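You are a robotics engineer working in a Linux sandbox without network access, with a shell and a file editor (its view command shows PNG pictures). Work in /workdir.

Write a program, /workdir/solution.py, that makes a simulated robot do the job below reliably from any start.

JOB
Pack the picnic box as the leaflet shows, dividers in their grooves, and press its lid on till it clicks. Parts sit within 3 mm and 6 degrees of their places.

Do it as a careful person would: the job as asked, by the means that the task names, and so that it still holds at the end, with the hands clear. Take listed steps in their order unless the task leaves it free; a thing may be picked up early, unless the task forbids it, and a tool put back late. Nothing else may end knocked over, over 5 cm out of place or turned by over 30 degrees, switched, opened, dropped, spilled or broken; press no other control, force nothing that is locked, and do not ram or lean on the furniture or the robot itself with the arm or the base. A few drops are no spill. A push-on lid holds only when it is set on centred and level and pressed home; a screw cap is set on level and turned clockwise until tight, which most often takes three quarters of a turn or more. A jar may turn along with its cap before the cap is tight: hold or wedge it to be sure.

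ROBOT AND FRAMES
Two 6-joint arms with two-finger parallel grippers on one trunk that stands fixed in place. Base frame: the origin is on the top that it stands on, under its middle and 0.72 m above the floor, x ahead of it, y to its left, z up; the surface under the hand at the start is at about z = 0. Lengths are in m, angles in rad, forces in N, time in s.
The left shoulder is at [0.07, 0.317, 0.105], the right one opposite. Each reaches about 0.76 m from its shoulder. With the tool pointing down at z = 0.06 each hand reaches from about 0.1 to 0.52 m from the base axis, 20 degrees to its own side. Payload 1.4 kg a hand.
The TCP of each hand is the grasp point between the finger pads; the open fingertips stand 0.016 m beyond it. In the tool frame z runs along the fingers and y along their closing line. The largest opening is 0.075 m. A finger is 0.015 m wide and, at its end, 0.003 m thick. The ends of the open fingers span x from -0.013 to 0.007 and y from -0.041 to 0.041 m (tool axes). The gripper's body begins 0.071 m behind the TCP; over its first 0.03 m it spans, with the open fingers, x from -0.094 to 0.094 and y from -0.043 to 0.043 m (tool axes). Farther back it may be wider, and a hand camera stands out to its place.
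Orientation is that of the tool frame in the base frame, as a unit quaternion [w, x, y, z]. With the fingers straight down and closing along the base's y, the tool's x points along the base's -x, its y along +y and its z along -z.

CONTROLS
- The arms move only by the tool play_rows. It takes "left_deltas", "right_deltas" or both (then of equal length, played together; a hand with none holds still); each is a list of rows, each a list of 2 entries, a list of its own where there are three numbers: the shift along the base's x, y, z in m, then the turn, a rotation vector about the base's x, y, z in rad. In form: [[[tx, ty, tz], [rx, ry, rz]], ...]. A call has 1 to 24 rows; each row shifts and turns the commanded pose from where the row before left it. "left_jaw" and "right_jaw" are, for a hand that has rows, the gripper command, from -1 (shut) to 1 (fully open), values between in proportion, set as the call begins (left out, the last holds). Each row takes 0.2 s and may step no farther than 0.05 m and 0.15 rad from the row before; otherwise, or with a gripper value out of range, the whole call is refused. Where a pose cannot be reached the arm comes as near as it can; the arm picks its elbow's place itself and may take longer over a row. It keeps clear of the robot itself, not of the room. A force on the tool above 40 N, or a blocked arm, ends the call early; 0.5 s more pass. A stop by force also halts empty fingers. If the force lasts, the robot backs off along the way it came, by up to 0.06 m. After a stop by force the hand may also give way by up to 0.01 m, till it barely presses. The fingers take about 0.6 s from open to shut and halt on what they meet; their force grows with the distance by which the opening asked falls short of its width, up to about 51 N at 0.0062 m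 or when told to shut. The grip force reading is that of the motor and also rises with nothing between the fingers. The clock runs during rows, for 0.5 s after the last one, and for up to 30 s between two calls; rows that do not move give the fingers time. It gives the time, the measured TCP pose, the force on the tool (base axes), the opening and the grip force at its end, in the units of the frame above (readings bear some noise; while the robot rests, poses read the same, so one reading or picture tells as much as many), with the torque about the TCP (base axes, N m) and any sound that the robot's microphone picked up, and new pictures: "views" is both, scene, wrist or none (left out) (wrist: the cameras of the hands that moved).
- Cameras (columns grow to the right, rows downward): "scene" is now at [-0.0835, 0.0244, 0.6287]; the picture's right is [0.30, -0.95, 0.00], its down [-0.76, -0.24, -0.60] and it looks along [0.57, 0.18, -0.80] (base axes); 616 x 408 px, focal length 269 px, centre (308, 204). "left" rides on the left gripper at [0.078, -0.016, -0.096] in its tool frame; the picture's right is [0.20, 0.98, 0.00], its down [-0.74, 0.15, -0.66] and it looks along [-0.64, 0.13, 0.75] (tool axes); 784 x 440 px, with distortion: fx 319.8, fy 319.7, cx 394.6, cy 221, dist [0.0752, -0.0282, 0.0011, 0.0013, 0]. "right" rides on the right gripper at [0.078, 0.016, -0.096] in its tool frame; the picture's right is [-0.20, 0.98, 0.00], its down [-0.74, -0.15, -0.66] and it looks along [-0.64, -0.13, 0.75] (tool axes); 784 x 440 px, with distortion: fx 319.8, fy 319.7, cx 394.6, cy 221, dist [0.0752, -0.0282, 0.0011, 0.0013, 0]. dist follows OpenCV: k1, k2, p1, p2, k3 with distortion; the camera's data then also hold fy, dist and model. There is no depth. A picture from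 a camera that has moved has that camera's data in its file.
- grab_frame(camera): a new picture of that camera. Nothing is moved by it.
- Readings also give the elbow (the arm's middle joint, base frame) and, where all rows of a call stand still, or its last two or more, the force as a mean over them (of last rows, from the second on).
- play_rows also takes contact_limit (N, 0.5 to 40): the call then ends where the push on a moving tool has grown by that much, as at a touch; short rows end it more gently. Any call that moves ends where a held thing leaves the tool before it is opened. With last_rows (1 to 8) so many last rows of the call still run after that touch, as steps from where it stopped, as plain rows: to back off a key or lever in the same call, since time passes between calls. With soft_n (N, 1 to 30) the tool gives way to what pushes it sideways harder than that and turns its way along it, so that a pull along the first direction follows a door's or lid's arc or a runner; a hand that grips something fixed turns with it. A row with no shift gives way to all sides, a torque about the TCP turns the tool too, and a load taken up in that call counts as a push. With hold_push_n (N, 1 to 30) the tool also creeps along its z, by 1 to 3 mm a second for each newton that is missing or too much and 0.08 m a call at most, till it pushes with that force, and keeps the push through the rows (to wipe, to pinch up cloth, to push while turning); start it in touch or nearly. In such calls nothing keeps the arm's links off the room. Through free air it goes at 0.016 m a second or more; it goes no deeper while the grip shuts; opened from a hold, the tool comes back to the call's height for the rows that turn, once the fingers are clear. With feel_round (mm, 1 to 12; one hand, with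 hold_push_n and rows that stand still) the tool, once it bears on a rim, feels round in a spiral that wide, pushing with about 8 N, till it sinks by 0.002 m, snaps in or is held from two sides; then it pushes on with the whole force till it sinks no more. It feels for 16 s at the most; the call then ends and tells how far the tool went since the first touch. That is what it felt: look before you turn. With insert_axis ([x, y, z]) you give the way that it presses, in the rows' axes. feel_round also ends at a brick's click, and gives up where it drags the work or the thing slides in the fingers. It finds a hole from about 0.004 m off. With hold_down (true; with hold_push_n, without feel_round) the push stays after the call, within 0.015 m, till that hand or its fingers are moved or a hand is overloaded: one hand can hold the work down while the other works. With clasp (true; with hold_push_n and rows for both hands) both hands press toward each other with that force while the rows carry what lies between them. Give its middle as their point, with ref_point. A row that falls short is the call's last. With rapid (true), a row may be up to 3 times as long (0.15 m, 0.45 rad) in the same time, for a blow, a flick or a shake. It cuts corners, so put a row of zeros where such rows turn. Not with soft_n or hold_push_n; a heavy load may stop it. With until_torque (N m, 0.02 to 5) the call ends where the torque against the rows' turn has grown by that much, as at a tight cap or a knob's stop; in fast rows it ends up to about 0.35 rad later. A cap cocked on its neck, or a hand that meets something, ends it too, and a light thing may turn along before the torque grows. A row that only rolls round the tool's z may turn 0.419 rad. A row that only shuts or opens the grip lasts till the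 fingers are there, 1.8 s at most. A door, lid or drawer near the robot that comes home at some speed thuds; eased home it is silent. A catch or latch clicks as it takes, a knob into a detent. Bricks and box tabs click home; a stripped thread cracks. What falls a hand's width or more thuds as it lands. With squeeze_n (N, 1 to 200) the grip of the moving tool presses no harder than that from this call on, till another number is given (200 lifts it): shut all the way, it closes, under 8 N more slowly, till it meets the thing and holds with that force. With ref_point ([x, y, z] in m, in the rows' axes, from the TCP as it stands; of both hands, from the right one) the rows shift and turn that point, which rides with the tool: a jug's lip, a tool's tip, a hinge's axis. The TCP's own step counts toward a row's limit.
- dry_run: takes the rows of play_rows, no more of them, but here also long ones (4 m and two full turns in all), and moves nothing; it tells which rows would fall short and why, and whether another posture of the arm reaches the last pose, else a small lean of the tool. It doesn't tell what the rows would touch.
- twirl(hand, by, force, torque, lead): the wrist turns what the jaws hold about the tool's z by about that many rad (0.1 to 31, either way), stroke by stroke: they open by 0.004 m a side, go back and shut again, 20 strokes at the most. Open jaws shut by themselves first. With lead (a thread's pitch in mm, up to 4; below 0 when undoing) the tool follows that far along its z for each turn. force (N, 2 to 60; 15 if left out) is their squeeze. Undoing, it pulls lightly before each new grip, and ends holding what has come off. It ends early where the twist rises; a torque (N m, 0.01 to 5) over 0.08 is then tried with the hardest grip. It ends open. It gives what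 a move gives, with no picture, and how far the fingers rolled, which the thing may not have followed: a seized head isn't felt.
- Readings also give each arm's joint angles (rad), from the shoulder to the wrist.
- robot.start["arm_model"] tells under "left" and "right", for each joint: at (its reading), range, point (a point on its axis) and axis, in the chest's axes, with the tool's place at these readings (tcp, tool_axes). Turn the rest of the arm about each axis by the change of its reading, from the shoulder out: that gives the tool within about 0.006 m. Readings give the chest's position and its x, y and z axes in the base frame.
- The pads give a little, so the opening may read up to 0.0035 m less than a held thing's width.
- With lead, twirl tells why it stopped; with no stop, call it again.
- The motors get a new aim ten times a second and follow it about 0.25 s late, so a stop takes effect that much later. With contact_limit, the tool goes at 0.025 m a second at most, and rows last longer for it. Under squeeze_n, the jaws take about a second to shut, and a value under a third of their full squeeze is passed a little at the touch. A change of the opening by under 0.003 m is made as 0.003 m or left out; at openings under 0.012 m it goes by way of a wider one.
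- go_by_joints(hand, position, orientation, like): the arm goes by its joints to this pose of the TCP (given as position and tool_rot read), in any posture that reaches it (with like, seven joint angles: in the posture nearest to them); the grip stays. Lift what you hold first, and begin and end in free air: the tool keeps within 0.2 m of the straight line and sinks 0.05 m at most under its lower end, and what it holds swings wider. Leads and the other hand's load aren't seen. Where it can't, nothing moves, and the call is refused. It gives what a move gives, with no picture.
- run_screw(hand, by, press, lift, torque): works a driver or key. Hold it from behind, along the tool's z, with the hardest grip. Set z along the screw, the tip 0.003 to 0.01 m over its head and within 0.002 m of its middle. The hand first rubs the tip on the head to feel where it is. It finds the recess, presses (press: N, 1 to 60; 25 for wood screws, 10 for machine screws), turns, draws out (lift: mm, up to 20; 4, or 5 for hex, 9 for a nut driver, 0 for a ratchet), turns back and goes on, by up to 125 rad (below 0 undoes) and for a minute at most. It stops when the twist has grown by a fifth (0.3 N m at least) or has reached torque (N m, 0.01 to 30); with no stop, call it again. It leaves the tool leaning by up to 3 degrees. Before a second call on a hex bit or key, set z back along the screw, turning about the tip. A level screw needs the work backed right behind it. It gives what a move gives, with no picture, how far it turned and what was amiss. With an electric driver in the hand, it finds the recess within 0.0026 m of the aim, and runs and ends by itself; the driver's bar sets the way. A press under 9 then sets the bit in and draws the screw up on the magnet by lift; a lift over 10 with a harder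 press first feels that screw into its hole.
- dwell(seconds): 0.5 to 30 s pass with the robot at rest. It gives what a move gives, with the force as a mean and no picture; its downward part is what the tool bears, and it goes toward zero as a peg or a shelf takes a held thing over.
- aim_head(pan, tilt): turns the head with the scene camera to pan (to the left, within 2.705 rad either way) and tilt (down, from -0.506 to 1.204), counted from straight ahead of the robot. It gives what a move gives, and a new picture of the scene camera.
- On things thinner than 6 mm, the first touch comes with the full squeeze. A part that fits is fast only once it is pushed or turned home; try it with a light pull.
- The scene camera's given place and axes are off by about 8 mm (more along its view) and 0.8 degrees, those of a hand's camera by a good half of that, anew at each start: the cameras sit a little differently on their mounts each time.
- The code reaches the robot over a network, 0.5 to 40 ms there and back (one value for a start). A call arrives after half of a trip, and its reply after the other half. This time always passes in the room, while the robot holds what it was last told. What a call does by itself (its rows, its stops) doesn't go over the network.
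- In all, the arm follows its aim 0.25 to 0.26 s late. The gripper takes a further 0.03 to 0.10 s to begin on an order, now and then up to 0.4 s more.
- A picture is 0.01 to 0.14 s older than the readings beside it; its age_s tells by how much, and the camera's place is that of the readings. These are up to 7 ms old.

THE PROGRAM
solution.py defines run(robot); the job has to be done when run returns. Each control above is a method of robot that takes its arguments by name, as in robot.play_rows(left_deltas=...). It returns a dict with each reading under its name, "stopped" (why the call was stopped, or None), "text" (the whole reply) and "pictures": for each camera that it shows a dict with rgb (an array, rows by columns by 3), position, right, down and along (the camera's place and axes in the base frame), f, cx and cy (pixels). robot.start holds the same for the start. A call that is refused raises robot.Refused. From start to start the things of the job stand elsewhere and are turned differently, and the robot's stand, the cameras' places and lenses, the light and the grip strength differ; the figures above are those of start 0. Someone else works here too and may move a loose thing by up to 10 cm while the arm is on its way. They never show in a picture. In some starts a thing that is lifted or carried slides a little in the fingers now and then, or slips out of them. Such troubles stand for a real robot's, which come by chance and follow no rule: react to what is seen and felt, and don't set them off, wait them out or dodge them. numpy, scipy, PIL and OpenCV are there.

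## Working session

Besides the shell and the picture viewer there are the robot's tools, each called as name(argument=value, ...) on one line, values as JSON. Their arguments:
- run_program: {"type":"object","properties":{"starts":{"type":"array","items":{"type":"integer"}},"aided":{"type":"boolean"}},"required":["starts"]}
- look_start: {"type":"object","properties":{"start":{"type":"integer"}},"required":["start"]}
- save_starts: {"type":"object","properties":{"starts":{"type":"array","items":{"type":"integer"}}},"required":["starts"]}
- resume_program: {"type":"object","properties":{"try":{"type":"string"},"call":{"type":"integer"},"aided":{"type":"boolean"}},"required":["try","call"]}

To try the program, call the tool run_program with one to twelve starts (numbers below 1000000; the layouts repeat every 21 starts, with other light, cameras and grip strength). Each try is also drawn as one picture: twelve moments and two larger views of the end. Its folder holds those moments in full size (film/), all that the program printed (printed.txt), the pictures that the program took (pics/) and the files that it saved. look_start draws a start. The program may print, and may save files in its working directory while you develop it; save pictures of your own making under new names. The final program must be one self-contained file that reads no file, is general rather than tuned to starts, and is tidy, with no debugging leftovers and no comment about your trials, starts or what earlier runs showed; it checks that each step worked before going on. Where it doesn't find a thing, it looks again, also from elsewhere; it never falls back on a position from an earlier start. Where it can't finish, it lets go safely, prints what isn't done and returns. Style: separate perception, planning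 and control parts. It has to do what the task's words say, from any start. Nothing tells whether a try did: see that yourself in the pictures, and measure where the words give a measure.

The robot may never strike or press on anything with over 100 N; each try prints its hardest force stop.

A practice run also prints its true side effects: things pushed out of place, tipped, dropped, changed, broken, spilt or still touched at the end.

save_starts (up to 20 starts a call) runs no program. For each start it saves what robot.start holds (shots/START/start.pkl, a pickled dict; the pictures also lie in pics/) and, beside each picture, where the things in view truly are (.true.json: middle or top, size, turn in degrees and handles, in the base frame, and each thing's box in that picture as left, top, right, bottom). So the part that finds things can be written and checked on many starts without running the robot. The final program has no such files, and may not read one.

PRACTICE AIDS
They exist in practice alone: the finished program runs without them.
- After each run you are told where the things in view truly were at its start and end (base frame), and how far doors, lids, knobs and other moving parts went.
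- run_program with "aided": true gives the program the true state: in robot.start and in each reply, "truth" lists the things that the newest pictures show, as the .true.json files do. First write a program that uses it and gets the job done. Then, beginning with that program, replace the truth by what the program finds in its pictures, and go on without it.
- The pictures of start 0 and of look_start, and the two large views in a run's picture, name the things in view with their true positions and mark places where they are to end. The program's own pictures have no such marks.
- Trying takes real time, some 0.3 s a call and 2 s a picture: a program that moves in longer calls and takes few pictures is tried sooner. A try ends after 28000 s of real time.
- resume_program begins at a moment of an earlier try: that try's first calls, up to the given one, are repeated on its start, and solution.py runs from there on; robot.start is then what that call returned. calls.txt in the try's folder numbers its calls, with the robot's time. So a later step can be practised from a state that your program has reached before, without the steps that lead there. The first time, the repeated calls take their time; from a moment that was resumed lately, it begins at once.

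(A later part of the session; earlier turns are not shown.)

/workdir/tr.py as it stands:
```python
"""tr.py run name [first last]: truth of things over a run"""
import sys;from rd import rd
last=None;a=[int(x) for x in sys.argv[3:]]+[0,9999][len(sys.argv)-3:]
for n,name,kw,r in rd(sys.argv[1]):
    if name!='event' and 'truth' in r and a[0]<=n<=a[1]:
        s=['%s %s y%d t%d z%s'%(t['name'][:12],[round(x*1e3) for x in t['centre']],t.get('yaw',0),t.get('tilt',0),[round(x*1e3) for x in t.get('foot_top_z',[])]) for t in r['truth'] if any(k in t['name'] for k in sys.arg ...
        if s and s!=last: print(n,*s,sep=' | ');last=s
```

run_program(starts=[124,118,132,117,113,105,125,135,120,121,109,123], aided=true)

```text
start 124: the program ran to its end; ended at 829 s after 626 calls; force stops 0; side effects: none; picture: runs/040_start124/film.png
truly, at the start (base frame, m): seaweed rice roll middle [0.656, 0.658, 0.019], turned 125.0 degrees; long divider middle [0.297, 0.021, 0.026], turned -135.0 degrees; short divider middle [0.269, 0.049, 0.026], turned -135.0 degrees; sauce bottle middle [0.177, 0.042, 0.026], turned -38.0 degrees; seaweed rice roll middle [0.452, 0.65, 0.015], turned -83.0 degrees; seaweed rice roll middle [0.526, 0.544, 0.021], turned 51.0 degrees; seaweed rice roll middle [0.315, 0.432, 0.015], turned 137.0 degrees; fluted cup middle [0.236, 0.512, 0.011], turned 53.0 degrees; rice cake middle [0.242, 0.385, 0.016], turned -122.0 degrees; fluted cup middle [0.137, 0.248, 0.011], turned 60.0 degrees; rice cake middle [0.161, 0.346, 0.016], turned 174.0 degrees; omelette slice middle [0.338, -0.008, 0.021], turned 112.0 degrees; omelette slice middle [0.262, 0.132, 0.021], turned 22.0 degrees; snap lid middle [0.741, 0.49, 0.03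], turned 142.0 degrees; flags drawer middle [0.437, -0.414, 0.042], slid to 0.0 (shut 0.0, open 0.22); candles drawer middle [0.437, -0.414, -0.098], slid to 0.0 (shut 0.0, open 0.22)
truly, at the end (base frame, m): seaweed rice roll middle [0.38, 0.163, 0.025], turned 77.0 degrees; long divider middle [0.407, 0.226, 0.027], turned 45.0 degrees; short divider middle [0.365, 0.246, 0.027], turned 135.0 degrees; sauce bottle middle [0.321, 0.2, 0.03], turned 84.0 degrees; seaweed rice roll middle [0.409, 0.193, 0.025], turned -139.0 degrees; seaweed rice roll middle [0.438, 0.223, 0.025], turned 10.0 degrees; seaweed rice roll middle [0.47, 0.253, 0.025], turned 65.0 degrees; fluted cup middle [0.422, 0.303, 0.021], turned 5.0 degrees; rice cake middle [0.422, 0.304, 0.029], turned 120.0 degrees; fluted cup middle [0.386, 0.267, 0.021], turned -59.0 degrees; rice cake middle [0.388, 0.266, 0.029], turned 79.0 degrees; omelette slice middle [0.338, 0.218, 0.025], turned -135.0 degrees; omelette slice middle [0.355, 0.234, 0.025], turned 45.0 degrees; snap lid middle [0.394, 0.239, 0.051], turned 45.0 degrees; picnic box middle [0.394, 0.239, 0.019], turned -135.0 degrees; picnic lunch kit board middle [0.438, 0.297, 0.009], turned -135.0 degrees
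truly, parts that move: flags drawer slides from 0 (shut) to 220 (open) mm: 0 at the start, 0 to 0 on the way, 0 at the end; candles drawer slides from 0 (shut) to 220 (open) mm: 0 at the start, 0 to 0 on the way, 0 at the end
Setback with the roll: the arm would be overstretched
Setback with the roll: the fingers did not close on it
Setback with the green cake: the green cake is not where it was
The box is packed and its lid has clicked home.

start 118: the program ran to its end; ended at 463 s after 328 calls; force stops 0; side effects: none; picture: runs/040_start118/film.png
truly, at the start (base frame, m): seaweed rice roll middle [0.442, 0.68, 0.015], turned -31.0 degrees; long divider middle [0.297, 0.021, 0.026], turned -135.0 degrees; short divider middle [0.269, 0.049, 0.026], turned -135.0 degrees; sauce bottle middle [0.165, 0.014, 0.026], turned 89.0 degrees; seaweed rice roll middle [0.495, 0.637, 0.015], turned 53.0 degrees; seaweed rice roll middle [0.541, 0.534, 0.021], turned -135.0 degrees; seaweed rice roll middle [0.337, 0.477, 0.015], turned -111.0 degrees; fluted cup middle [0.447, 0.536, 0.015], turned 133.0 degrees; rice cake middle [0.252, 0.296, 0.022], turned 130.0 degrees; fluted cup middle [0.225, 0.436, 0.011], turned 5.0 degrees; rice cake middle [0.128, 0.247, 0.014], turned 43.0 degrees; omelette slice middle [0.114, 0.027, 0.018], turned 140.0 degrees; omelette slice middle [0.343, -0.033, 0.018], turned 180.0 degrees; snap lid middle [0.654, 0.463, 0.031], turned -135.0 degrees; flags drawer middle [0.437, -0.414, 0.042], slid to 0.0 (shut 0.0, open 0.22); cupcake middle [0.532, -0.409, 0.192]
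truly, at the end (base frame, m): short divider middle [0.365, 0.246, 0.027], turned 136.0 degrees; sauce bottle middle [0.165, 0.014, 0.026], turned 89.0 degrees; rice cake middle [0.128, 0.247, 0.014], turned 43.0 degrees; omelette slice middle [0.114, 0.027, 0.018], turned 140.0 degrees; omelette slice middle [0.343, -0.033, 0.018], turned 179.0 degrees; snap lid middle [0.654, 0.463, 0.031], turned -135.0 degrees; picnic box middle [0.394, 0.24, 0.019], turned -135.0 degrees; cupcake middle [0.532, -0.409, 0.192]; flags drawer middle [0.437, -0.414, 0.042], slid to 0.0 (shut 0.0, open 0.22); picnic lunch kit board middle [0.438, 0.297, 0.009], turned -135.0 degrees; cake plate middle [0.556, -0.433, 0.176], turned -45.0 degrees; cupcake middle [0.581, -0.457, 0.192]; candles drawer middle [0.437, -0.414, -0.098], slid to 0.0 (shut 0.0, open 0.22); picks drawer middle [0.573, -0.55, 0.042], slid to 0.0 (shut 0.0, open 0.22)
truly, parts that move: flags drawer slides from 0 (shut) to 220 (open) mm: 0 at the start, 0 to 0 on the way, 0 at the end; candles drawer slides from 0 (shut) to 220 (open) mm: 0 at the start, 0 to 0 on the way, 0 at the end; picks drawer slides from 0 (shut) to 220 (open) mm: 0 at the start, 0 to 0 on the way, 0 at the end
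Setback with the green cake: no grip reaches it
Setback with the green cake: the arm does not reach there
Setback with the green cake: the arm does not reach there
Setback with the green cake: the arm does not reach there
Setback with the green cake: the arm does not reach there
Setback with the green cake: the arm does not reach there
Setback with the green cake: the arm does not reach there
Setback with the green cake: the arm does not reach there
Setback with the green cake: the arm does not reach there
ABORT

start 132: the program ran to its end; ended at 436 s after 317 calls; force stops 0; side effects: picnic roll1 broken; picnic roll2 broken; picnic roll2 is still touched; picture: runs/040_start132/film.png
truly, at the start (base frame, m): seaweed rice roll middle [0.535, 0.62, 0.019], turned 166.0 degrees; long divider middle [0.297, 0.021, 0.026], turned -135.0 degrees; short divider middle [0.269, 0.049, 0.026], turned -135.0 degrees; sauce bottle middle [0.198, 0.041, 0.026], turned -72.0 degrees; seaweed rice roll middle [0.569, 0.74, 0.015], turned 125.0 degrees; seaweed rice roll middle [0.541, 0.534, 0.021], turned -135.0 degrees; seaweed rice roll middle [0.368, 0.587, 0.015], turned 153.0 degrees; fluted cup middle [0.456, 0.414, 0.017], turned 22.0 degrees; rice cake middle [0.296, 0.303, 0.022], turned -9.0 degrees; fluted cup middle [0.242, 0.385, 0.011], turned 114.0 degrees; rice cake middle [0.136, 0.078, 0.022], turned 153.0 degrees; omelette slice middle [0.242, 0.171, 0.021], turned -19.0 degrees; omelette slice middle [0.152, 0.004, 0.019], turned -179.0 degrees; snap lid middle [0.654, 0.463, 0.031], turned -135.0 degrees; flags drawer middle [0.437, -0.414, 0.042], slid to 0.0 (shut 0.0, open 0.22); candles drawer middle [0.437, -0.414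, -0.098], slid to 0.0 (shut 0.0, open 0.22)
truly, at the end (base frame, m): seaweed rice roll middle [0.411, 0.194, 0.024], turned 48.0 degrees; long divider middle [0.407, 0.226, 0.027], turned -135.0 degrees; short divider middle [0.365, 0.246, 0.027], turned 135.0 degrees; sauce bottle middle [0.198, 0.041, 0.026], turned -72.0 degrees; seaweed rice roll middle [0.411, 0.194, 0.099], turned -123.0 degrees; seaweed rice roll middle [0.438, 0.224, 0.025], turned -175.0 degrees; seaweed rice roll middle [0.468, 0.254, 0.025], turned 64.0 degrees; rice cake middle [0.296, 0.303, 0.022], turned -9.0 degrees; rice cake middle [0.136, 0.078, 0.022], turned 153.0 degrees; omelette slice middle [0.242, 0.171, 0.021], turned -19.0 degrees; omelette slice middle [0.152, 0.004, 0.019], turned -179.0 degrees; snap lid middle [0.654, 0.463, 0.031], turned -135.0 degrees; picnic box middle [0.394, 0.24, 0.019], turned -135.0 degrees; picnic lunch kit board middle [0.438, 0.297, 0.009], turned -135.0 degrees; picnic lunch leaflet middle [0.624, 0.102, 0.133], turned -133.0 degrees; cupcake middle [0.532, -0.409, 0.192]
truly, parts that move: flags drawer slides from 0 (shut) to 220 (open) mm: 0 at the start, 0 to 0 on the way, 0 at the end; candles drawer slides from 0 (shut) to 220 (open) mm: 0 at the start, 0 to 0 on the way, 0 at the end
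Setback with the roll: the roll is not where it was
Setback with the roll: it was something else
Setback with the roll: the roll is not where it was
Setback with the roll: it was something else
Setback with the roll: the hand does not get where it should
Setback with the roll: it is not seen in the fingers
Setback with the roll: it is not seen in the fingers
Setback with the roll: the hand does not get where it should
Setback with the roll: it is not seen in the fingers
ABORT

start 117: the program ran to its end; ended at 684 s after 507 calls; force stops 0; side effects: none; picture: runs/040_start117/film.png
truly, at the start (base frame, m): seaweed rice roll middle [0.644, 0.653, 0.021], turned -58.0 degrees; long divider middle [0.297, 0.021, 0.026], turned -135.0 degrees; short divider middle [0.269, 0.049, 0.026], turned -135.0 degrees; sauce bottle middle [0.354, 0.004, 0.026], turned 154.0 degrees; seaweed rice roll middle [0.501, 0.726, 0.015], turned 125.0 degrees; seaweed rice roll middle [0.499, 0.567, 0.021], turned 49.0 degrees; seaweed rice roll middle [0.448, 0.449, 0.021], turned -116.0 degrees; fluted cup middle [0.346, 0.565, 0.011], turned -143.0 degrees; rice cake middle [0.136, 0.204, 0.022], turned -133.0 degrees; fluted cup middle [0.235, 0.321, 0.015], turned -43.0 degrees; rice cake middle [0.256, 0.45, 0.016], turned -76.0 degrees; omelette slice middle [0.247, 0.156, 0.021], turned -135.0 degrees; omelette slice middle [0.23, 0.101, 0.021], turned 144.0 degrees; snap lid middle [0.712, 0.465, 0.031], turned 131.0 degrees; flags drawer middle [0.437, -0.414, 0.042], slid to 0.0 (shut 0.0, open 0.22); candles drawer middle [0.437, -0.414, -0.098], slid to 0.0 (shut 0.0, open 0.22)
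truly, at the end (base frame, m): seaweed rice roll middle [0.38, 0.163, 0.025], turned -99.0 degrees; long divider middle [0.406, 0.224, 0.027], turned -135.0 degrees; short divider middle [0.364, 0.244, 0.027], turned -45.0 degrees; sauce bottle middle [0.32, 0.199, 0.03], turned -112.0 degrees; seaweed rice roll middle [0.409, 0.193, 0.025], turned 25.0 degrees; seaweed rice roll middle [0.439, 0.222, 0.025], turned 47.0 degrees; seaweed rice roll middle [0.468, 0.252, 0.025], turned 177.0 degrees; fluted cup middle [0.422, 0.3, 0.021], turned -173.0 degrees; rice cake middle [0.422, 0.302, 0.029], turned 120.0 degrees; fluted cup middle [0.385, 0.263, 0.021], turned -116.0 degrees; rice cake middle [0.386, 0.263, 0.029], turned 32.0 degrees; omelette slice middle [0.354, 0.233, 0.025], turned 45.0 degrees; omelette slice middle [0.338, 0.218, 0.025], turned 45.0 degrees; snap lid middle [0.393, 0.238, 0.051], turned -135.0 degrees; picnic box middle [0.393, 0.238, 0.019], turned -135.0 degrees; picnic lunch kit board middle [0.438, 0.297, 0.009], turned -135.0 degrees
truly, parts that move: flags drawer slides from 0 (shut) to 220 (open) mm: 0 at the start, 0 to 0 on the way, 0 at the end; candles drawer slides from 0 (shut) to 220 (open) mm: 0 at the start, 0 to 0 on the way, 0 at the end
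The box is packed and its lid has clicked home.

start 113: the program ran to its end; ended at 690 s after 505 calls; force stops 0; side effects: none; picture: runs/040_start113/film.png
truly, at the start (base frame, m): seaweed rice roll middle [0.644, 0.65, 0.021], turned 40.0 degrees; long divider middle [0.297, 0.021, 0.026], turned -135.0 degrees; short divider middle [0.269, 0.049, 0.026], turned -135.0 degrees; sauce bottle middle [0.176, 0.052, 0.026], turned 93.0 degrees; seaweed rice roll middle [0.604, 0.694, 0.018], turned -53.0 degrees; seaweed rice roll middle [0.436, 0.649, 0.015], turned 46.0 degrees; seaweed rice roll middle [0.426, 0.442, 0.021], turned 161.0 degrees; fluted cup middle [0.341, 0.409, 0.017], turned -72.0 degrees; fluted cup middle [0.253, 0.308, 0.017], turned 43.0 degrees; rice cake middle [0.086, 0.097, 0.022], turned -142.0 degrees; omelette slice middle [0.36, 0.023, 0.021], turned 52.0 degrees; omelette slice middle [0.31, -0.054, 0.019], turned -68.0 degrees; snap lid middle [0.721, 0.489, 0.031], turned 42.0 degrees; flags drawer middle [0.437, -0.414, 0.042], slid to 0.0 (shut 0.0, open 0.22); candles drawer middle [0.437, -0.414, -0.098], slid to 0.0 (shut 0.0, open 0.22); picnic lunch kit board middle [0.438, 0.297, 0.009], turned -135.0 degrees
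truly, at the end (base frame, m): seaweed rice roll middle [0.38, 0.161, 0.025], turned -26.0 degrees; long divider middle [0.406, 0.223, 0.027], turned -135.0 degrees; short divider middle [0.363, 0.244, 0.027], turned 135.0 degrees; sauce bottle middle [0.319, 0.198, 0.03], turned -134.0 degrees; seaweed rice roll middle [0.41, 0.192, 0.025], turned -136.0 degrees; seaweed rice roll middle [0.438, 0.221, 0.025], turned -16.0 degrees; seaweed rice roll middle [0.468, 0.252, 0.025], turned 93.0 degrees; fluted cup middle [0.421, 0.301, 0.021], turned 47.0 degrees; rice cake middle [0.421, 0.3, 0.029], turned 132.0 degrees; fluted cup middle [0.385, 0.264, 0.021], turned 43.0 degrees; rice cake middle [0.384, 0.262, 0.029], turned -8.0 degrees; omelette slice middle [0.336, 0.216, 0.025], turned -135.0 degrees; omelette slice middle [0.352, 0.231, 0.025], turned 45.0 degrees; snap lid middle [0.393, 0.237, 0.051], turned 45.0 degrees; picnic box middle [0.393, 0.237, 0.019], turned -135.0 degrees; picnic lunch kit board middle [0.438, 0.297, 0.009], turned -135.0 degrees
truly, parts that move: flags drawer slides from 0 (shut) to 220 (open) mm: 0 at the start, 0 to 0 on the way, 0 at the end; candles drawer slides from 0 (shut) to 220 (open) mm: 0 at the start, 0 to 0 on the way, 0 at the end
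The box is packed and its lid has clicked home.

start 105: the program ran to its end; ended at 864 s after 639 calls; force stops 0; side effects: none; picture: runs/040_start105/film.png
truly, at the start (base frame, m): seaweed rice roll middle [0.581, 0.628, 0.021], turned -61.0 degrees; long divider middle [0.297, 0.021, 0.026], turned -135.0 degrees; short divider middle [0.269, 0.049, 0.026], turned -135.0 degrees; sauce bottle middle [0.186, 0.083, 0.026], turned 171.0 degrees; seaweed rice roll middle [0.475, 0.709, 0.015], turned 137.0 degrees; seaweed rice roll middle [0.559, 0.523, 0.021], turned -31.0 degrees; seaweed rice roll middle [0.259, 0.474, 0.015], turned 163.0 degrees; fluted cup middle [0.466, 0.401, 0.017], turned 26.0 degrees; rice cake middle [0.087, 0.117, 0.022], turned -107.0 degrees; fluted cup middle [0.293, 0.407, 0.011], turned -159.0 degrees; rice cake middle [0.226, 0.321, 0.016], turned -31.0 degrees; omelette slice middle [0.365, -0.004, 0.019], turned 5.0 degrees; omelette slice middle [0.155, -0.021, 0.01], turned -142.0 degrees; snap lid middle [0.728, 0.484, 0.031], turned -54.0 degrees; flags drawer middle [0.437, -0.414, 0.042], slid to 0.0 (shut 0.0, open 0.22); candles drawer middle [0.437, -0.414, -0.098], slid to 0.0 (shut 0.0, open 0.22)
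truly, at the end (base frame, m): seaweed rice roll middle [0.409, 0.194, 0.025], turned -173.0 degrees; long divider middle [0.407, 0.225, 0.027], turned -135.0 degrees; short divider middle [0.364, 0.246, 0.027], turned 135.0 degrees; sauce bottle middle [0.319, 0.201, 0.03], turned -83.0 degrees; seaweed rice roll middle [0.439, 0.223, 0.025], turned 75.0 degrees; seaweed rice roll middle [0.467, 0.253, 0.025], turned -90.0 degrees; seaweed rice roll middle [0.38, 0.163, 0.025], turned 139.0 degrees; fluted cup middle [0.422, 0.302, 0.021], turned 40.0 degrees; rice cake middle [0.421, 0.301, 0.029], turned -132.0 degrees; fluted cup middle [0.386, 0.266, 0.021], turned 136.0 degrees; rice cake middle [0.385, 0.266, 0.029], turned 130.0 degrees; omelette slice middle [0.338, 0.218, 0.025], turned 46.0 degrees; omelette slice middle [0.353, 0.232, 0.025], turned -135.0 degrees; snap lid middle [0.394, 0.239, 0.051], turned -135.0 degrees; picnic box middle [0.394, 0.239, 0.019], turned -135.0 degrees; picnic lunch kit board middle [0.438, 0.297, 0.009], turned -135.0 degrees
truly, parts that move: flags drawer slides from 0 (shut) to 220 (open) mm: 0 at the start, 0 to 0 on the way, 0 at the end; candles drawer slides from 0 (shut) to 220 (open) mm: 0 at the start, 0 to 0 on the way, 0 at the end
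The box is packed and its lid has clicked home.

start 125: the program ran to its end; ended at 350 s after 272 calls; force stops 1, the hardest at 59 N; side effects: picnic roll1 is still touched; picture: runs/040_start125/film.png
truly, at the start (base frame, m): seaweed rice roll middle [0.735, 0.595, 0.015], turned 48.0 degrees; long divider middle [0.297, 0.021, 0.026], turned -135.0 degrees; short divider middle [0.269, 0.049, 0.026], turned -135.0 degrees; sauce bottle middle [0.189, 0.032, 0.026], turned -52.0 degrees; seaweed rice roll middle [0.544, 0.55, 0.021], turned 136.0 degrees; seaweed rice roll middle [0.495, 0.583, 0.019], turned -26.0 degrees; seaweed rice roll middle [0.33, 0.548, 0.015], turned -58.0 degrees; fluted cup middle [0.36, 0.405, 0.017], turned 73.0 degrees; rice cake middle [0.132, 0.191, 0.022], turned -74.0 degrees; fluted cup middle [0.24, 0.415, 0.011], turned -109.0 degrees; rice cake middle [0.259, 0.192, 0.022], turned 34.0 degrees; omelette slice middle [0.116, 0.013, 0.015], turned -155.0 degrees; omelette slice middle [0.339, -0.041, 0.015], turned -25.0 degrees; snap lid middle [0.654, 0.463, 0.031], turned -135.0 degrees; flags drawer middle [0.437, -0.414, 0.042], slid to 0.0 (shut 0.0, open 0.22); candles drawer middle [0.437, -0.414, -0.098], slid to 0.0 (shut 0.0, open 0.22)
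truly, at the end (base frame, m): seaweed rice roll middle [0.135, 0.104, 0.11], turned 6.0 degrees; long divider middle [0.407, 0.226, 0.027], turned -135.0 degrees; short divider middle [0.364, 0.245, 0.027], turned 135.0 degrees; sauce bottle middle [0.189, 0.032, 0.026], turned -52.0 degrees; seaweed rice roll middle [0.409, 0.193, 0.025], turned 66.0 degrees; seaweed rice roll middle [0.44, 0.224, 0.025], turned -92.0 degrees; seaweed rice roll middle [0.469, 0.254, 0.025], turned -147.0 degrees; fluted cup middle [0.36, 0.405, 0.017], turned 73.0 degrees; rice cake middle [0.132, 0.191, 0.022], turned -74.0 degrees; fluted cup middle [0.24, 0.415, 0.011], turned -109.0 degrees; rice cake middle [0.259, 0.192, 0.022], turned 35.0 degrees; omelette slice middle [0.116, 0.013, 0.015], turned -155.0 degrees; omelette slice middle [0.339, -0.041, 0.015], turned -25.0 degrees; snap lid middle [0.654, 0.462, 0.031], turned -135.0 degrees; cupcake middle [0.532, -0.409, 0.192]; flags drawer middle [0.437, -0.414, 0.042], slid to 0.0 (shut 0.0, open 0.22)
truly, parts that move: flags drawer slides from 0 (shut) to 220 (open) mm: 0 at the start, 0 to 0 on the way, 0 at the end; candles drawer slides from 0 (shut) to 220 (open) mm: 0 at the start, 0 to 0 on the way, 0 at the end
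Setback with the roll: stopped in row 8 (left hand): the force on the tool passed its limit at 59 N (the readings are from after the stop); the commanded pose is now the measured one
Setback with the roll: there is no free spot for it
Setback with the roll: there is no free spot for it
Setback with the roll: there is no free spot for it
Setback with the roll: there is no free spot for it
Setback with the roll: there is no free spot for it
Setback with the roll: there is no free spot for it
Setback with the roll: there is no free spot for it
Setback with the roll: there is no free spot for it
ABORT

start 135: the program ran to its end; ended at 792 s after 542 calls; force stops 0; side effects: none; picture: runs/040_start135/film.png
truly, at the start (base frame, m): seaweed rice roll middle [0.617, 0.641, 0.021], turned 11.0 degrees; long divider middle [0.297, 0.021, 0.026], turned -135.0 degrees; short divider middle [0.269, 0.049, 0.026], turned -135.0 degrees; sauce bottle middle [0.31, -0.079, 0.01], turned -134.0 degrees; seaweed rice roll middle [0.559, 0.578, 0.021], turned 59.0 degrees; seaweed rice roll middle [0.247, 0.399, 0.015], turned -179.0 degrees; seaweed rice roll middle [0.429, 0.617, 0.015], turned -178.0 degrees; fluted cup middle [0.377, 0.473, 0.014], turned -139.0 degrees; rice cake middle [0.074, 0.055, 0.014], turned -38.0 degrees; fluted cup middle [0.205, 0.33, 0.011], turned -27.0 degrees; rice cake middle [0.245, 0.239, 0.022], turned -75.0 degrees; omelette slice middle [0.161, 0.088, 0.021], turned -157.0 degrees; omelette slice middle [0.367, -0.012, 0.018], turned -126.0 degrees; snap lid middle [0.709, 0.464, 0.031], turned 49.0 degrees; flags drawer middle [0.437, -0.414, 0.042], slid to 0.0 (shut 0.0, open 0.22); candles drawer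 middle [0.437, -0.414, -0.098], slid to 0.0 (shut 0.0, open 0.22)
truly, at the end (base frame, m): seaweed rice roll middle [0.381, 0.164, 0.025], turned 103.0 degrees; long divider middle [0.407, 0.225, 0.027], turned -135.0 degrees; short divider middle [0.364, 0.246, 0.027], turned 135.0 degrees; sauce bottle middle [0.32, 0.201, 0.03], turned -28.0 degrees; seaweed rice roll middle [0.41, 0.193, 0.025], turned -12.0 degrees; seaweed rice roll middle [0.469, 0.252, 0.025], turned 122.0 degrees; seaweed rice roll middle [0.439, 0.224, 0.025], turned -61.0 degrees; fluted cup middle [0.421, 0.301, 0.021], turned 131.0 degrees; rice cake middle [0.42, 0.301, 0.029], turned -173.0 degrees; fluted cup middle [0.385, 0.267, 0.021], turned 58.0 degrees; rice cake middle [0.384, 0.265, 0.029], turned -16.0 degrees; omelette slice middle [0.353, 0.234, 0.025], turned 45.0 degrees; omelette slice middle [0.338, 0.219, 0.025], turned 46.0 degrees; snap lid middle [0.394, 0.239, 0.051], turned 45.0 degrees; picnic box middle [0.394, 0.239, 0.019], turned -135.0 degrees; picnic lunch kit board middle [0.438, 0.297, 0.009], turned -135.0 degrees
truly, parts that move: flags drawer slides from 0 (shut) to 220 (open) mm: 0 at the start, 0 to 0 on the way, 0 at the end; candles drawer slides from 0 (shut) to 220 (open) mm: 0 at the start, 0 to 0 on the way, 0 at the end
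The box is packed and its lid has clicked home.

start 120: the program ran to its end; ended at 740 s after 518 calls; force stops 0; side effects: none; picture: runs/040_start120/film.png
truly, at the start (base frame, m): seaweed rice roll middle [0.662, 0.654, 0.019], turned 165.0 degrees; long divider middle [0.297, 0.021, 0.026], turned -135.0 degrees; short divider middle [0.269, 0.049, 0.026], turned -135.0 degrees; sauce bottle middle [0.198, 0.023, 0.026], turned -51.0 degrees; seaweed rice roll middle [0.524, 0.62, 0.015], turned 72.0 degrees; seaweed rice roll middle [0.541, 0.534, 0.021], turned -135.0 degrees; seaweed rice roll middle [0.405, 0.485, 0.02], turned -154.0 degrees; fluted cup middle [0.361, 0.43, 0.017], turned -67.0 degrees; rice cake middle [0.126, 0.091, 0.022], turned -48.0 degrees; fluted cup middle [0.097, 0.172, 0.017], turned 29.0 degrees; rice cake middle [0.143, 0.336, 0.016], turned 100.0 degrees; omelette slice middle [0.247, 0.156, 0.021], turned -135.0 degrees; omelette slice middle [0.227, 0.097, 0.021], turned 147.0 degrees; snap lid middle [0.654, 0.463, 0.031], turned -135.0 degrees; flags drawer middle [0.437, -0.414, 0.042], slid to 0.0 (shut 0.0, open 0.22); candles drawer middle [0.437, -0.414, -0.098], slid to 0.0 (shut 0.0, open 0.22)
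truly, at the end (base frame, m): seaweed rice roll middle [0.378, 0.163, 0.025], turned -107.0 degrees; long divider middle [0.405, 0.225, 0.027], turned -135.0 degrees; short divider middle [0.364, 0.245, 0.027], turned 135.0 degrees; sauce bottle middle [0.317, 0.201, 0.03], turned 44.0 degrees; seaweed rice roll middle [0.406, 0.192, 0.025], turned 14.0 degrees; seaweed rice roll middle [0.437, 0.222, 0.025], turned 180.0 degrees; seaweed rice roll middle [0.468, 0.253, 0.025], turned 37.0 degrees; fluted cup middle [0.421, 0.302, 0.021], turned -78.0 degrees; rice cake middle [0.421, 0.302, 0.029], turned -110.0 degrees; fluted cup middle [0.384, 0.266, 0.021], turned 118.0 degrees; rice cake middle [0.384, 0.265, 0.029], turned -169.0 degrees; omelette slice middle [0.351, 0.233, 0.025], turned 45.0 degrees; omelette slice middle [0.337, 0.217, 0.025], turned -136.0 degrees; snap lid middle [0.392, 0.239, 0.051], turned -135.0 degrees; picnic box middle [0.392, 0.239, 0.019], turned -135.0 degrees; picnic lunch kit board middle [0.438, 0.297, 0.009], turned -135.0 degrees
truly, parts that move: flags drawer slides from 0 (shut) to 220 (open) mm: 0 at the start, 0 to 0 on the way, 0 at the end; candles drawer slides from 0 (shut) to 220 (open) mm: 0 at the start, 0 to 0 on the way, 0 at the end
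Setback with the lid: the lid is not where it was
Setback with the lid: the lid is not where it was
The box is packed and its lid has clicked home.

start 121: the program ran to its end; ended at 683 s after 487 calls; force stops 0; side effects: picnic egg2 broken; picture: runs/040_start121/film.png
truly, at the start (base frame, m): seaweed rice roll middle [0.479, 0.656, 0.015], turned -109.0 degrees; long divider middle [0.297, 0.021, 0.026], turned -135.0 degrees; short divider middle [0.269, 0.049, 0.026], turned -135.0 degrees; sauce bottle middle [0.175, 0.038, 0.026], turned 83.0 degrees; seaweed rice roll middle [0.646, 0.651, 0.021], turned -86.0 degrees; seaweed rice roll middle [0.541, 0.534, 0.021], turned -135.0 degrees; seaweed rice roll middle [0.457, 0.458, 0.021], turned -137.0 degrees; fluted cup middle [0.262, 0.496, 0.011], turned 84.0 degrees; rice cake middle [0.136, 0.075, 0.022], turned -172.0 degrees; fluted cup middle [0.198, 0.337, 0.011], turned 29.0 degrees; rice cake middle [0.158, 0.191, 0.022], turned 119.0 degrees; omelette slice middle [0.357, -0.035, 0.01], turned -59.0 degrees; omelette slice middle [0.24, 0.082, 0.021], turned -28.0 degrees; snap lid middle [0.684, 0.477, 0.031], turned 135.0 degrees; flags drawer middle [0.437, -0.414, 0.042], slid to 0.0 (shut 0.0, open 0.22); cupcake middle [0.532, -0.409, 0.192]
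truly, at the end (base frame, m): seaweed rice roll middle [0.409, 0.193, 0.025], turned 169.0 degrees; long divider middle [0.407, 0.225, 0.027], turned -135.0 degrees; short divider middle [0.365, 0.245, 0.027], turned 135.0 degrees; sauce bottle middle [0.32, 0.202, 0.03], turned -167.0 degrees; seaweed rice roll middle [0.38, 0.163, 0.025], turned -18.0 degrees; seaweed rice roll middle [0.439, 0.223, 0.025], turned 155.0 degrees; seaweed rice roll middle [0.47, 0.252, 0.025], turned 154.0 degrees; fluted cup middle [0.422, 0.302, 0.021], turned 53.0 degrees; rice cake middle [0.422, 0.301, 0.029], turned -57.0 degrees; fluted cup middle [0.385, 0.266, 0.021], turned 105.0 degrees; rice cake middle [0.386, 0.264, 0.029], turned -54.0 degrees; omelette slice middle [0.353, 0.233, 0.025], turned -134.0 degrees; omelette slice middle [0.337, 0.217, 0.025], turned 45.0 degrees; snap lid middle [0.393, 0.239, 0.051], turned 45.0 degrees; picnic box middle [0.393, 0.239, 0.019], turned -135.0 degrees; picnic lunch kit board middle [0.438, 0.297, 0.009], turned -135.0 degrees
truly, parts that move: flags drawer slides from 0 (shut) to 220 (open) mm: 0 at the start, 0 to 0 on the way, 0 at the end
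Setback with the omelette: it cannot be set down as it is held
The box is packed and its lid has clicked home.

start 109: the program ran to its end; ended at 820 s after 612 calls; force stops 0; side effects: none; picture: runs/040_start109/film.png
truly, at the start (base frame, m): seaweed rice roll middle [0.471, 0.632, 0.015], turned 173.0 degrees; long divider middle [0.297, 0.021, 0.026], turned -135.0 degrees; short divider middle [0.269, 0.049, 0.026], turned -135.0 degrees; sauce bottle middle [0.145, -0.015, 0.01], turned 130.0 degrees; seaweed rice roll middle [0.612, 0.682, 0.021], turned 57.0 degrees; seaweed rice roll middle [0.541, 0.534, 0.021], turned -135.0 degrees; seaweed rice roll middle [0.266, 0.481, 0.015], turned -107.0 degrees; fluted cup middle [0.358, 0.423, 0.017], turned -167.0 degrees; rice cake middle [0.165, 0.349, 0.016], turned 100.0 degrees; fluted cup middle [0.243, 0.391, 0.011], turned 67.0 degrees; rice cake middle [0.103, 0.161, 0.022], turned 174.0 degrees; omelette slice middle [0.26, 0.168, 0.021], turned -27.0 degrees; omelette slice middle [0.328, -0.032, 0.02], turned -142.0 degrees; snap lid middle [0.704, 0.487, 0.031], turned 144.0 degrees; flags drawer middle [0.437, -0.414, 0.042], slid to 0.0 (shut 0.0, open 0.22); candles drawer middle [0.437, -0.414, -0.098], slid to 0.0 (shut 0.0, open 0.22)
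truly, at the end (base frame, m): seaweed rice roll middle [0.434, 0.223, 0.025], turned 122.0 degrees; long divider middle [0.403, 0.225, 0.027], turned -134.0 degrees; short divider middle [0.36, 0.244, 0.027], turned 136.0 degrees; sauce bottle middle [0.316, 0.198, 0.03], turned -133.0 degrees; seaweed rice roll middle [0.377, 0.162, 0.025], turned -84.0 degrees; seaweed rice roll middle [0.406, 0.192, 0.025], turned -5.0 degrees; seaweed rice roll middle [0.464, 0.253, 0.025], turned 164.0 degrees; fluted cup middle [0.407, 0.318, 0.021], turned -42.0 degrees; rice cake middle [0.407, 0.32, 0.033], turned -38.0 degrees; fluted cup middle [0.38, 0.266, 0.021], turned 150.0 degrees; rice cake middle [0.379, 0.266, 0.029], turned -142.0 degrees; omelette slice middle [0.349, 0.231, 0.025], turned -134.0 degrees; omelette slice middle [0.334, 0.216, 0.025], turned -132.0 degrees; snap lid middle [0.389, 0.238, 0.051], turned -134.0 degrees; picnic box middle [0.389, 0.238, 0.019], turned -134.0 degrees; picnic lunch kit board middle [0.438, 0.297, 0.009], turned -135.0 degrees
truly, parts that move: flags drawer slides from 0 (shut) to 220 (open) mm: 0 at the start, 0 to 0 on the way, 0 at the end; candles drawer slides from 0 (shut) to 220 (open) mm: 0 at the start, 0 to 0 on the way, 0 at the end
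Setback with the long divider: it has not found its second groove
Setback with the pink cake: the pink cake is not where it was
Not done: blue cup

start 123: the program ran to its end; ended at 655 s after 458 calls; force stops 0; side effects: none; picture: runs/040_start123/film.png
truly, at the start (base frame, m): seaweed rice roll middle [0.67, 0.65, 0.018], turned -149.0 degrees; long divider middle [0.297, 0.021, 0.026], turned -135.0 degrees; short divider middle [0.269, 0.049, 0.026], turned -135.0 degrees; sauce bottle middle [0.163, 0.071, 0.026], turned -135.0 degrees; seaweed rice roll middle [0.438, 0.725, 0.015], turned 77.0 degrees; seaweed rice roll middle [0.559, 0.53, 0.021], turned -16.0 degrees; seaweed rice roll middle [0.356, 0.593, 0.015], turned 151.0 degrees; fluted cup middle [0.389, 0.434, 0.017], turned -118.0 degrees; rice cake middle [0.129, 0.163, 0.022], turned 137.0 degrees; fluted cup middle [0.248, 0.378, 0.011], turned 148.0 degrees; rice cake middle [0.192, 0.443, 0.016], turned -87.0 degrees; omelette slice middle [0.108, 0.022, 0.015], turned 80.0 degrees; omelette slice middle [0.257, 0.104, 0.021], turned -3.0 degrees; snap lid middle [0.654, 0.463, 0.031], turned -135.0 degrees; flags drawer middle [0.437, -0.414, 0.042], slid to 0.0 (shut 0.0, open 0.22); candles drawer middle [0.437, -0.414, -0.098], slid to 0.0 (shut 0.0, open 0.22)
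truly, at the end (base frame, m): seaweed rice roll middle [0.381, 0.162, 0.025], turned 148.0 degrees; long divider middle [0.407, 0.225, 0.027], turned -135.0 degrees; short divider middle [0.365, 0.245, 0.027], turned 135.0 degrees; sauce bottle middle [0.321, 0.201, 0.03], turned -17.0 degrees; seaweed rice roll middle [0.41, 0.193, 0.025], turned 9.0 degrees; seaweed rice roll middle [0.439, 0.223, 0.025], turned -82.0 degrees; seaweed rice roll middle [0.471, 0.253, 0.025], turned 59.0 degrees; fluted cup middle [0.422, 0.302, 0.021], turned 1.0 degrees; rice cake middle [0.422, 0.303, 0.029], turned 19.0 degrees; fluted cup middle [0.386, 0.266, 0.021], turned -125.0 degrees; rice cake middle [0.384, 0.265, 0.029], turned -44.0 degrees; omelette slice middle [0.338, 0.218, 0.025], turned -135.0 degrees; omelette slice middle [0.353, 0.233, 0.025], turned -135.0 degrees; snap lid middle [0.394, 0.239, 0.051], turned -135.0 degrees; picnic box middle [0.394, 0.239, 0.019], turned -135.0 degrees; picnic lunch kit board middle [0.438, 0.297, 0.009], turned -135.0 degrees
truly, parts that move: flags drawer slides from 0 (shut) to 220 (open) mm: 0 at the start, 0 to 0 on the way, 0 at the end; candles drawer slides from 0 (shut) to 220 (open) mm: 0 at the start, 0 to 0 on the way, 0 at the end
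Setback with the roll: the hand does not get where it should
The box is packed and its lid has clicked home.
```

```bash
cd /workdir && python3 fin.py 40 2>&1 | cut -c1-200; echo; grep -nE "pick|SETBACK|DONE|PACKED|STOP|BARRED|lose|refut|nip" runs/040_start132/dev.txt | sed -n 1,80p | cut -c1-170
```

```text
105 LD(0.7 0.1) SD(0.3 -1.7) ro(1.5 -2.1) ro(0.5 -0.7) ro(0.2 -1.4) ro(0.6 0.0) cu(-0.3 0.3) cu(-0.4 0.3) ca(1.1 0.3) ca(0.3 -0.5) om(1.4 1.0) om(0.5 0.3) bo(-0.1 -1.2)
109 LD(-0.4 0.1) SD(-0.2 -0.5) ro(0.1 -0.3) ro(0.5 -1.0) ro(0.3 0.4) ro(0.0 0.4) cu(-6.1 -17.6) cu(-0.9 -0.9) ca(-7.5 -19.0 t47) ca(-0.2 -1.6) om(0.3 1.1) om(0.1 0.7 y2) bo(-0.5 0.3)
113 LD(0.7 0.1) SD(0.3 -1.7) ro(-0.6 -1.4) ro(0.5 -0.7) ro(-1.2 0.0) ro(-0.1 0.7) cu(-1.1 -0.5) cu(-0.4 0.3) ca(-0.3 0.3) ca(1.7 1.0) om(0.7 0.3) om(1.3 -0.5) bo(-0.1 0.3)
117 LD(0.7 0.1) SD(0.3 -0.2) ro(0.1 -0.7) ro(-0.2 0.0) ro(-0.5 -0.7) ro(-0.8 0.0) cu(-0.3 1.7) cu(1.0 1.7) ca(-1.8 0.3) ca(0.3 2.4) om(-1.4 1.0) om(-0.9 0.3) bo(-0.8 1.0)
118 LD(-0.7 0.1) SD(0.3 -0.2) ro(0.8 -1.4) ro(-0.9 0.7) ro(-0.5 0.7) ro(0.6 0.0) cu(-1.8 0.3) cu(-0.4 0.3) ca(-0.3 0.3)
120 LD(0.7 0.1) SD(-0.4 0.5) ro(-0.6 0.0) ro(1.2 0.0) ro(2.3 -0.7) ro(0.6 0.0) cu(-1.1 1.0) cu(-0.4 0.3) ca(-1.1 1.0) ca(0.3 1.0) om(0.7 0.3) om(0.5 1.7) bo(-0.1 -1.2)
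121 LD(0.0 0.8) SD(-0.4 0.5) ro(-0.6 1.5) ro(-0.2 0.0) ro(0.2 0.0) ro(-0.1 0.7) cu(-1.1 1.0) cu(-0.4 0.3) ca(-0.3 1.7) ca(0.3 2.4) om(0.0 1.0) om(1.3 1.0) bo(-2.2 -0.5)
123 LD(0.7 0.1) SD(0.3 -0.2) ro(-1.3 0.7) ro(0.5 -0.7) ro(0.2 0.0) ro(0.6 1.5) cu(-0.3 0.3) cu(-0.4 0.3) ca(-1.1 -0.5) ca(1.7 -0.5) om(0.7 0.3) om(0.5 0.3) bo(-1.5 0.3)
124 LD(0.0 -0.6) SD(-0.4 -1.0) ro(-0.6 0.0) ro(1.2 -1.4) ro(0.9 -0.7) ro(0.6 0.0) cu(-1.1 -0.5) cu(-1.1 -0.5) ca(-1.8 -1.2) ca(-1.8 1.7) om(-1.4 1.0) om(0.5 0.3) bo(-0.8 1.0)
125 LD(0.0 -0.6) SD(1.0 -1.0) ro(-0.6 -1.4) ro(-0.9 -0.7) ro(0.9 -0.7)
132 LD(0.7 0.1) SD(0.3 -0.2) ro(0.8 -1.4) ro(1.2 -1.4) ro(-0.5 0.7)
135 LD(0.7 0.1) SD(0.3 -1.7) ro(0.8 0.0) ro(-0.2 -1.4) ro(0.2 0.0) ro(-0.8 0.0) cu(1.1 0.3) cu(-0.4 -1.2) ca(1.8 -0.5) ca(1.7 -0.5) om(0.0 -0.5) om(-0.2 -0.5) bo(-0.8 -0.5)

12:  10   18.0    38 pick long divider left [0.3 7.3] [299.9  23.2  25.6] tilt 0 True
68:  56   79.0   225 DONE long divider 0.25 [-0.4 -0.6 -0.  -0.1 -0.1 -0. ]
70:  56   79.0   225 PACKED long divider 0.25
74:  59   81.9   234 pick short divider left [0.2 7.6] [271.4  51.1  25.8] tilt 0 True
127: 103  145.0   416 DONE short divider 0.09 [-0.1 -0.2 -0.   0.  -0.  -0.1]
129: 103  145.0   416 PACKED short divider 0.09
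133: 106  148.7   425 pick roll left [ 0.4 10. ] [365.  591.2  14.9] tilt 10 True
142: 115  159.7   446  nip 10.5 1 2.3 1.2
159: 129  177.3   489 DONE roll 0.46 [ 0.7 -1.2  0.  -0.2  0.1 -0. ]
161: 129  177.3   489 PACKED roll 0.46
163: 129  177.3   490 pick roll left [ 2.7 10. ] [538.9 538.4  21.4] tilt 30 True
175: 140  190.3   516  nip 10.8 1 2.1 1.2
192: 154  207.3   561 DONE roll 0.29 [ 0.2 -0.8  0.  -0.1  0.3  0. ]
194: 154  207.3   561 PACKED roll 0.29
196: 154  207.3   563 pick roll left [ 2.9 10. ] [533.2 624.5  18.9] tilt 34 True
208: 165  224.2   597 STOP stopped in row 2 (left hand): the held thing left the tool; the commanded pose is now the measured one [('stopped in row 2 (left hand)', 'the h
209: 165  224.2   597  nip 11.0 1 4.2 0.1
211: 169  228.7   605  nip 11.0 1 4.9 0.6
228: 183  247.5   647 SETBACK the roll is not where it was
235: 190  256.5   664 SETBACK it was something else
237: 190  256.5   667 pick roll left [ 5.3 10. ] [566.7 746.5  15.1] tilt 54 False
249: 201  272.7   698 STOP stopped in row 2 (left hand): the held thing left the tool; the commanded pose is now the measured one [('stopped in row 2 (left hand)', 'the h
250: 201  272.7   698  nip 10.1 1 4.9 0.6
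261: 213  288.4   731 DONE roll inf [-177.3 -312.9  -14.     2.1    1.9    0. ]
263: 213  288.4   732 pick roll left [ 1.1 10. ] [311.  543.8   8. ] tilt 3 True
266: 216  295.0   741 SETBACK the roll is not where it was
273: 224  310.8   763 SETBACK it was something else
288: 240  329.6   796 pick roll left [ 1.1 10. ] [297.  544.   14.9] tilt 0 True
297: 250  342.6   816 STOP stopped in row 1 (left hand): the held thing left the tool; the commanded pose is now the measured one [('stopped in row 1 (left hand)', 'the h
298: 250  342.6   816  nip 10.3 1 5.1 2.5
320: 265  362.1   864 SETBACK the hand does not get where it should
327: 270  367.6   876 SETBACK it is not seen in the fingers
333: 274  370.6   882 SETBACK it is not seen in the fingers
344: 284  389.1   918 DONE roll inf [-168.1 -324.4   -7.2   -1.    -0.1    0. ]
346: 284  389.1   919 pick roll left [ 1.1 10. ] [296.3 542.8  14.9] tilt 0 True
355: 294  408.0   948 STOP stopped in row 2 (left hand): the held thing left the tool; the commanded pose is now the measured one [('stopped in row 2 (left hand)', 'the h
356: 295  409.2   952  nip 10.7 1 3.8 0.0
358: 299  413.8   960 STOP stopped in row 2 (left hand): the held thing left the tool; the commanded pose is now the measured one [('stopped in row 2 (left hand)', 'the h
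359: 299  413.8   960  nip 10.7 1 7.6 1.9
375: 310  428.5  1005 SETBACK the hand does not get where it should
382: 317  435.7  1026 SETBACK it is not seen in the fingers
```

```bash
cd /workdir && sed -n 196,236p runs/040_start132/dev.txt | cut -c1-200; python3 tr.py 40.132 "roll" 156 192 2>&1 | cut -c1-220 | tail -30
```

```text
 154  207.3   563 pick roll left [ 2.9 10. ] [533.2 624.5  18.9] tilt 34 True
 156  213.3   570    travel [  3.4  -2.3  -1.9 -11.1   5.7   3.5]
 157  213.3   574   look left 0.2s fingers 0.81/188 | mat 0.99/102 | roll 0.94/99 | roll 1.00/32 | lid 0.83/99
 159  217.0   581    slide [-1.5 -0.4 -1.8 -1.   1.8  1.6] [1.9 1.3 0.9]
 160  217.0   583   look left 0.3s fingers 0.92/178 | mat 1.00/119 | roll 0.93/100 | roll 1.00/24 | lid 0.82/158
 160  217.0   583    miss [ 0.8  1.3  2.4  1.3 -1.1 -3.7]
 161  219.5   585    slide [-1.2  0.8 -0.9  3.5  0.9  3.1] [0.6 0.3 0.1]
 162  219.5   587   look left 0.2s fingers 0.93/178 | mat 0.97/116 | roll 0.95/103 | roll 1.00/34 | lid 0.92/165
 162  219.5   587    miss [ 1.4 -1.1  0.8 -4.  -0.6 -3.1]
 163  221.3   589    slide [-1.2  1.1 -1.3 -1.4 -0.1 -0.4] [-2.  -1.7 -0.4]
 164  221.3   592   look left 0.2s fingers 0.89/178 | mat 0.97/116 | roll 0.97/103 | roll 1.00/32 | lid 0.92/168
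 164  221.3   592    miss [ 0.4 -0.3  1.1 -0.1  0.5  2.1]
 165  224.2   597 STOP stopped in row 2 (left hand): the held thing left the tool; the commanded pose is now the measured one [('stopped in row 2 (left hand)', 'the held thing left the tool; the comma
 165  224.2   597  nip 11.0 1 4.2 0.1
 167  225.7   600  holds 31.5 35.7 [0.1, 1.1, 0.2]
 169  228.7   605  nip 11.0 1 4.9 0.6
 171  231.6   610    slide [ 0.   0.8  0.8  2.9 -1.2  0.6] [-4.4 -2.3 -0.9]
 172  231.6   611 bring room 0.7336929234409656
 173  236.7   619    travel [ 1.7 -1.   1.6 -0.7 -6.1 -6.1]
 174  236.7   621   look left 0.4s fingers 0.92/152 | mat 0.99/131 | box 0.95/256 | long divider 0.96/121 | short divider 0.83/18 | roll 0.98/84
 174  236.7   621    entry [ 1.5 -0.   0. ]
 175  239.1   625    slide [-1.1 -0.5 -0.2 -2.3  0.1 -1.4] [-1.1 -0.8 -0.6]
 176  239.1   629   look left 0.5s fingers 0.88/155 | mat 1.00/126 | box 0.92/319 | long divider 0.99/168 | short divider 0.97/38 | roll 0.96/84
 176  239.1   629    miss [ 0.7 -0.1 -0.3  1.3  1.2 -1.3]
 177  241.8   633    slide [ 0.5 -0.4  0.5  1.7 -1.4 -0.2] [-1.2  0.7  0.2]
 178  241.8   635   look left 0.4s fingers 0.91/153 | mat 1.00/118 | box 0.95/394 | long divider 0.99/245 | short divider 1.00/40 | roll 0.93/45
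 178  241.8   635    miss [-0.4  0.5 -0.  -0.4 -0.3  1. ]
 179  243.8   638    slide [ 0.6  0.6  0.  -0.3  1.4  3.2] [-0.2 -0.4 -0.5]
 180  243.8   641   look left 0.9s fingers 0.90/144 | mat 0.99/86 | box 0.95/400 | long divider 0.98/246 | short divider 1.00/47 | roll 0.82/34
 180  243.8   641    miss [-0.4  0.2  0.  -2.3 -2.  -1. ]
 182  247.5   646    slide [ 1.3  0.  -2.1  0.8 -2.7 -0.8] [ 0.8 -1.2 -0.5]
 183  247.5   647   look left 0.4s fingers 0.96/187 | mat 1.00/147 | box 0.92/320 | long divider 0.97/166 | short divider 0.92/36 | roll 0.50/62
 183  247.5   647 SETBACK the roll is not where it was
 183  247.5   647 ===  roll
 185  252.2   653    travel [-0.5  0.4  0.   7.3 -1.2  2. ]
 186  252.2   655   look left 0.8s fingers 0.97/187 | mat 1.00/144 | box 0.92/362 | long divider 0.99/106 | short divider 0.95/81 | pink cake 0.97/61 | lid 0.86/44
 187  254.0   658   look scene 0.2s trunk 0.80/30 | roll found 1.17 0.77/22
 189  256.5   662    travel [-2.5 -1.8 -0.7  0.4  9.2 -4.9]
 190  256.5   664   look left 0.3s fingers 0.98/187 | mat 0.99/159 | box 0.97/122 | long divider 0.95/42 | blue cup 0.85/48 | lid 0.91/167
 190  256.5   664 SETBACK it was something else
 190  256.5   664 ===  roll
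156 | seaweed rice [535, 620, 19] y166 t15 z[-2, 40] | seaweed rice [569, 740, 15] y125 t0 z[0, 30] | seaweed rice [438, 223, 25] y-175 t0 z[10, 40] | seaweed rice [468, 254, 25] y64 t0 z[10, 40]
165 | seaweed rice [535, 622, 18] y170 t18 z[-4, 40] | seaweed rice [569, 740, 15] y125 t0 z[0, 30] | seaweed rice [438, 223, 25] y-175 t0 z[10, 40] | seaweed rice [468, 254, 25] y64 t0 z[10, 40]
166 | seaweed rice [536, 621, 19] y170 t17 z[-3, 40] | seaweed rice [569, 740, 15] y125 t0 z[0, 30] | seaweed rice [438, 223, 25] y-175 t0 z[10, 40] | seaweed rice [468, 254, 25] y64 t0 z[10, 40]
169 | seaweed rice [536, 620, 19] y170 t17 z[-3, 40] | seaweed rice [569, 740, 15] y125 t0 z[0, 30] | seaweed rice [438, 223, 25] y-175 t0 z[10, 40] | seaweed rice [468, 254, 25] y64 t0 z[10, 40]
171 | seaweed rice [531, 616, 87] y169 t15 z[66, 108] | seaweed rice [569, 740, 15] y125 t0 z[0, 30] | seaweed rice [438, 223, 25] y-175 t0 z[10, 40] | seaweed rice [468, 254, 25] y64 t0 z[10, 40]
173 | seaweed rice [408, 194, 79] y49 t0 z[64, 95] | seaweed rice [569, 740, 15] y125 t0 z[0, 30] | seaweed rice [438, 223, 25] y-175 t0 z[10, 40] | seaweed rice [468, 254, 25] y64 t0 z[10, 40]
175 | seaweed rice [409, 193, 60] y49 t0 z[45, 75] | seaweed rice [569, 740, 15] y125 t0 z[0, 30] | seaweed rice [438, 223, 25] y-175 t0 z[10, 40] | seaweed rice [468, 254, 25] y64 t0 z[10, 40]
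177 | seaweed rice [410, 192, 31] y49 t0 z[16, 46] | seaweed rice [569, 740, 15] y125 t0 z[0, 30] | seaweed rice [438, 223, 25] y-175 t0 z[10, 40] | seaweed rice [468, 254, 25] y64 t0 z[10, 40]
179 | seaweed rice [411, 193, 25] y49 t0 z[10, 40] | seaweed rice [569, 740, 15] y125 t0 z[0, 30] | seaweed rice [438, 223, 25] y-175 t0 z[10, 40] | seaweed rice [468, 254, 25] y64 t0 z[10, 40]
```

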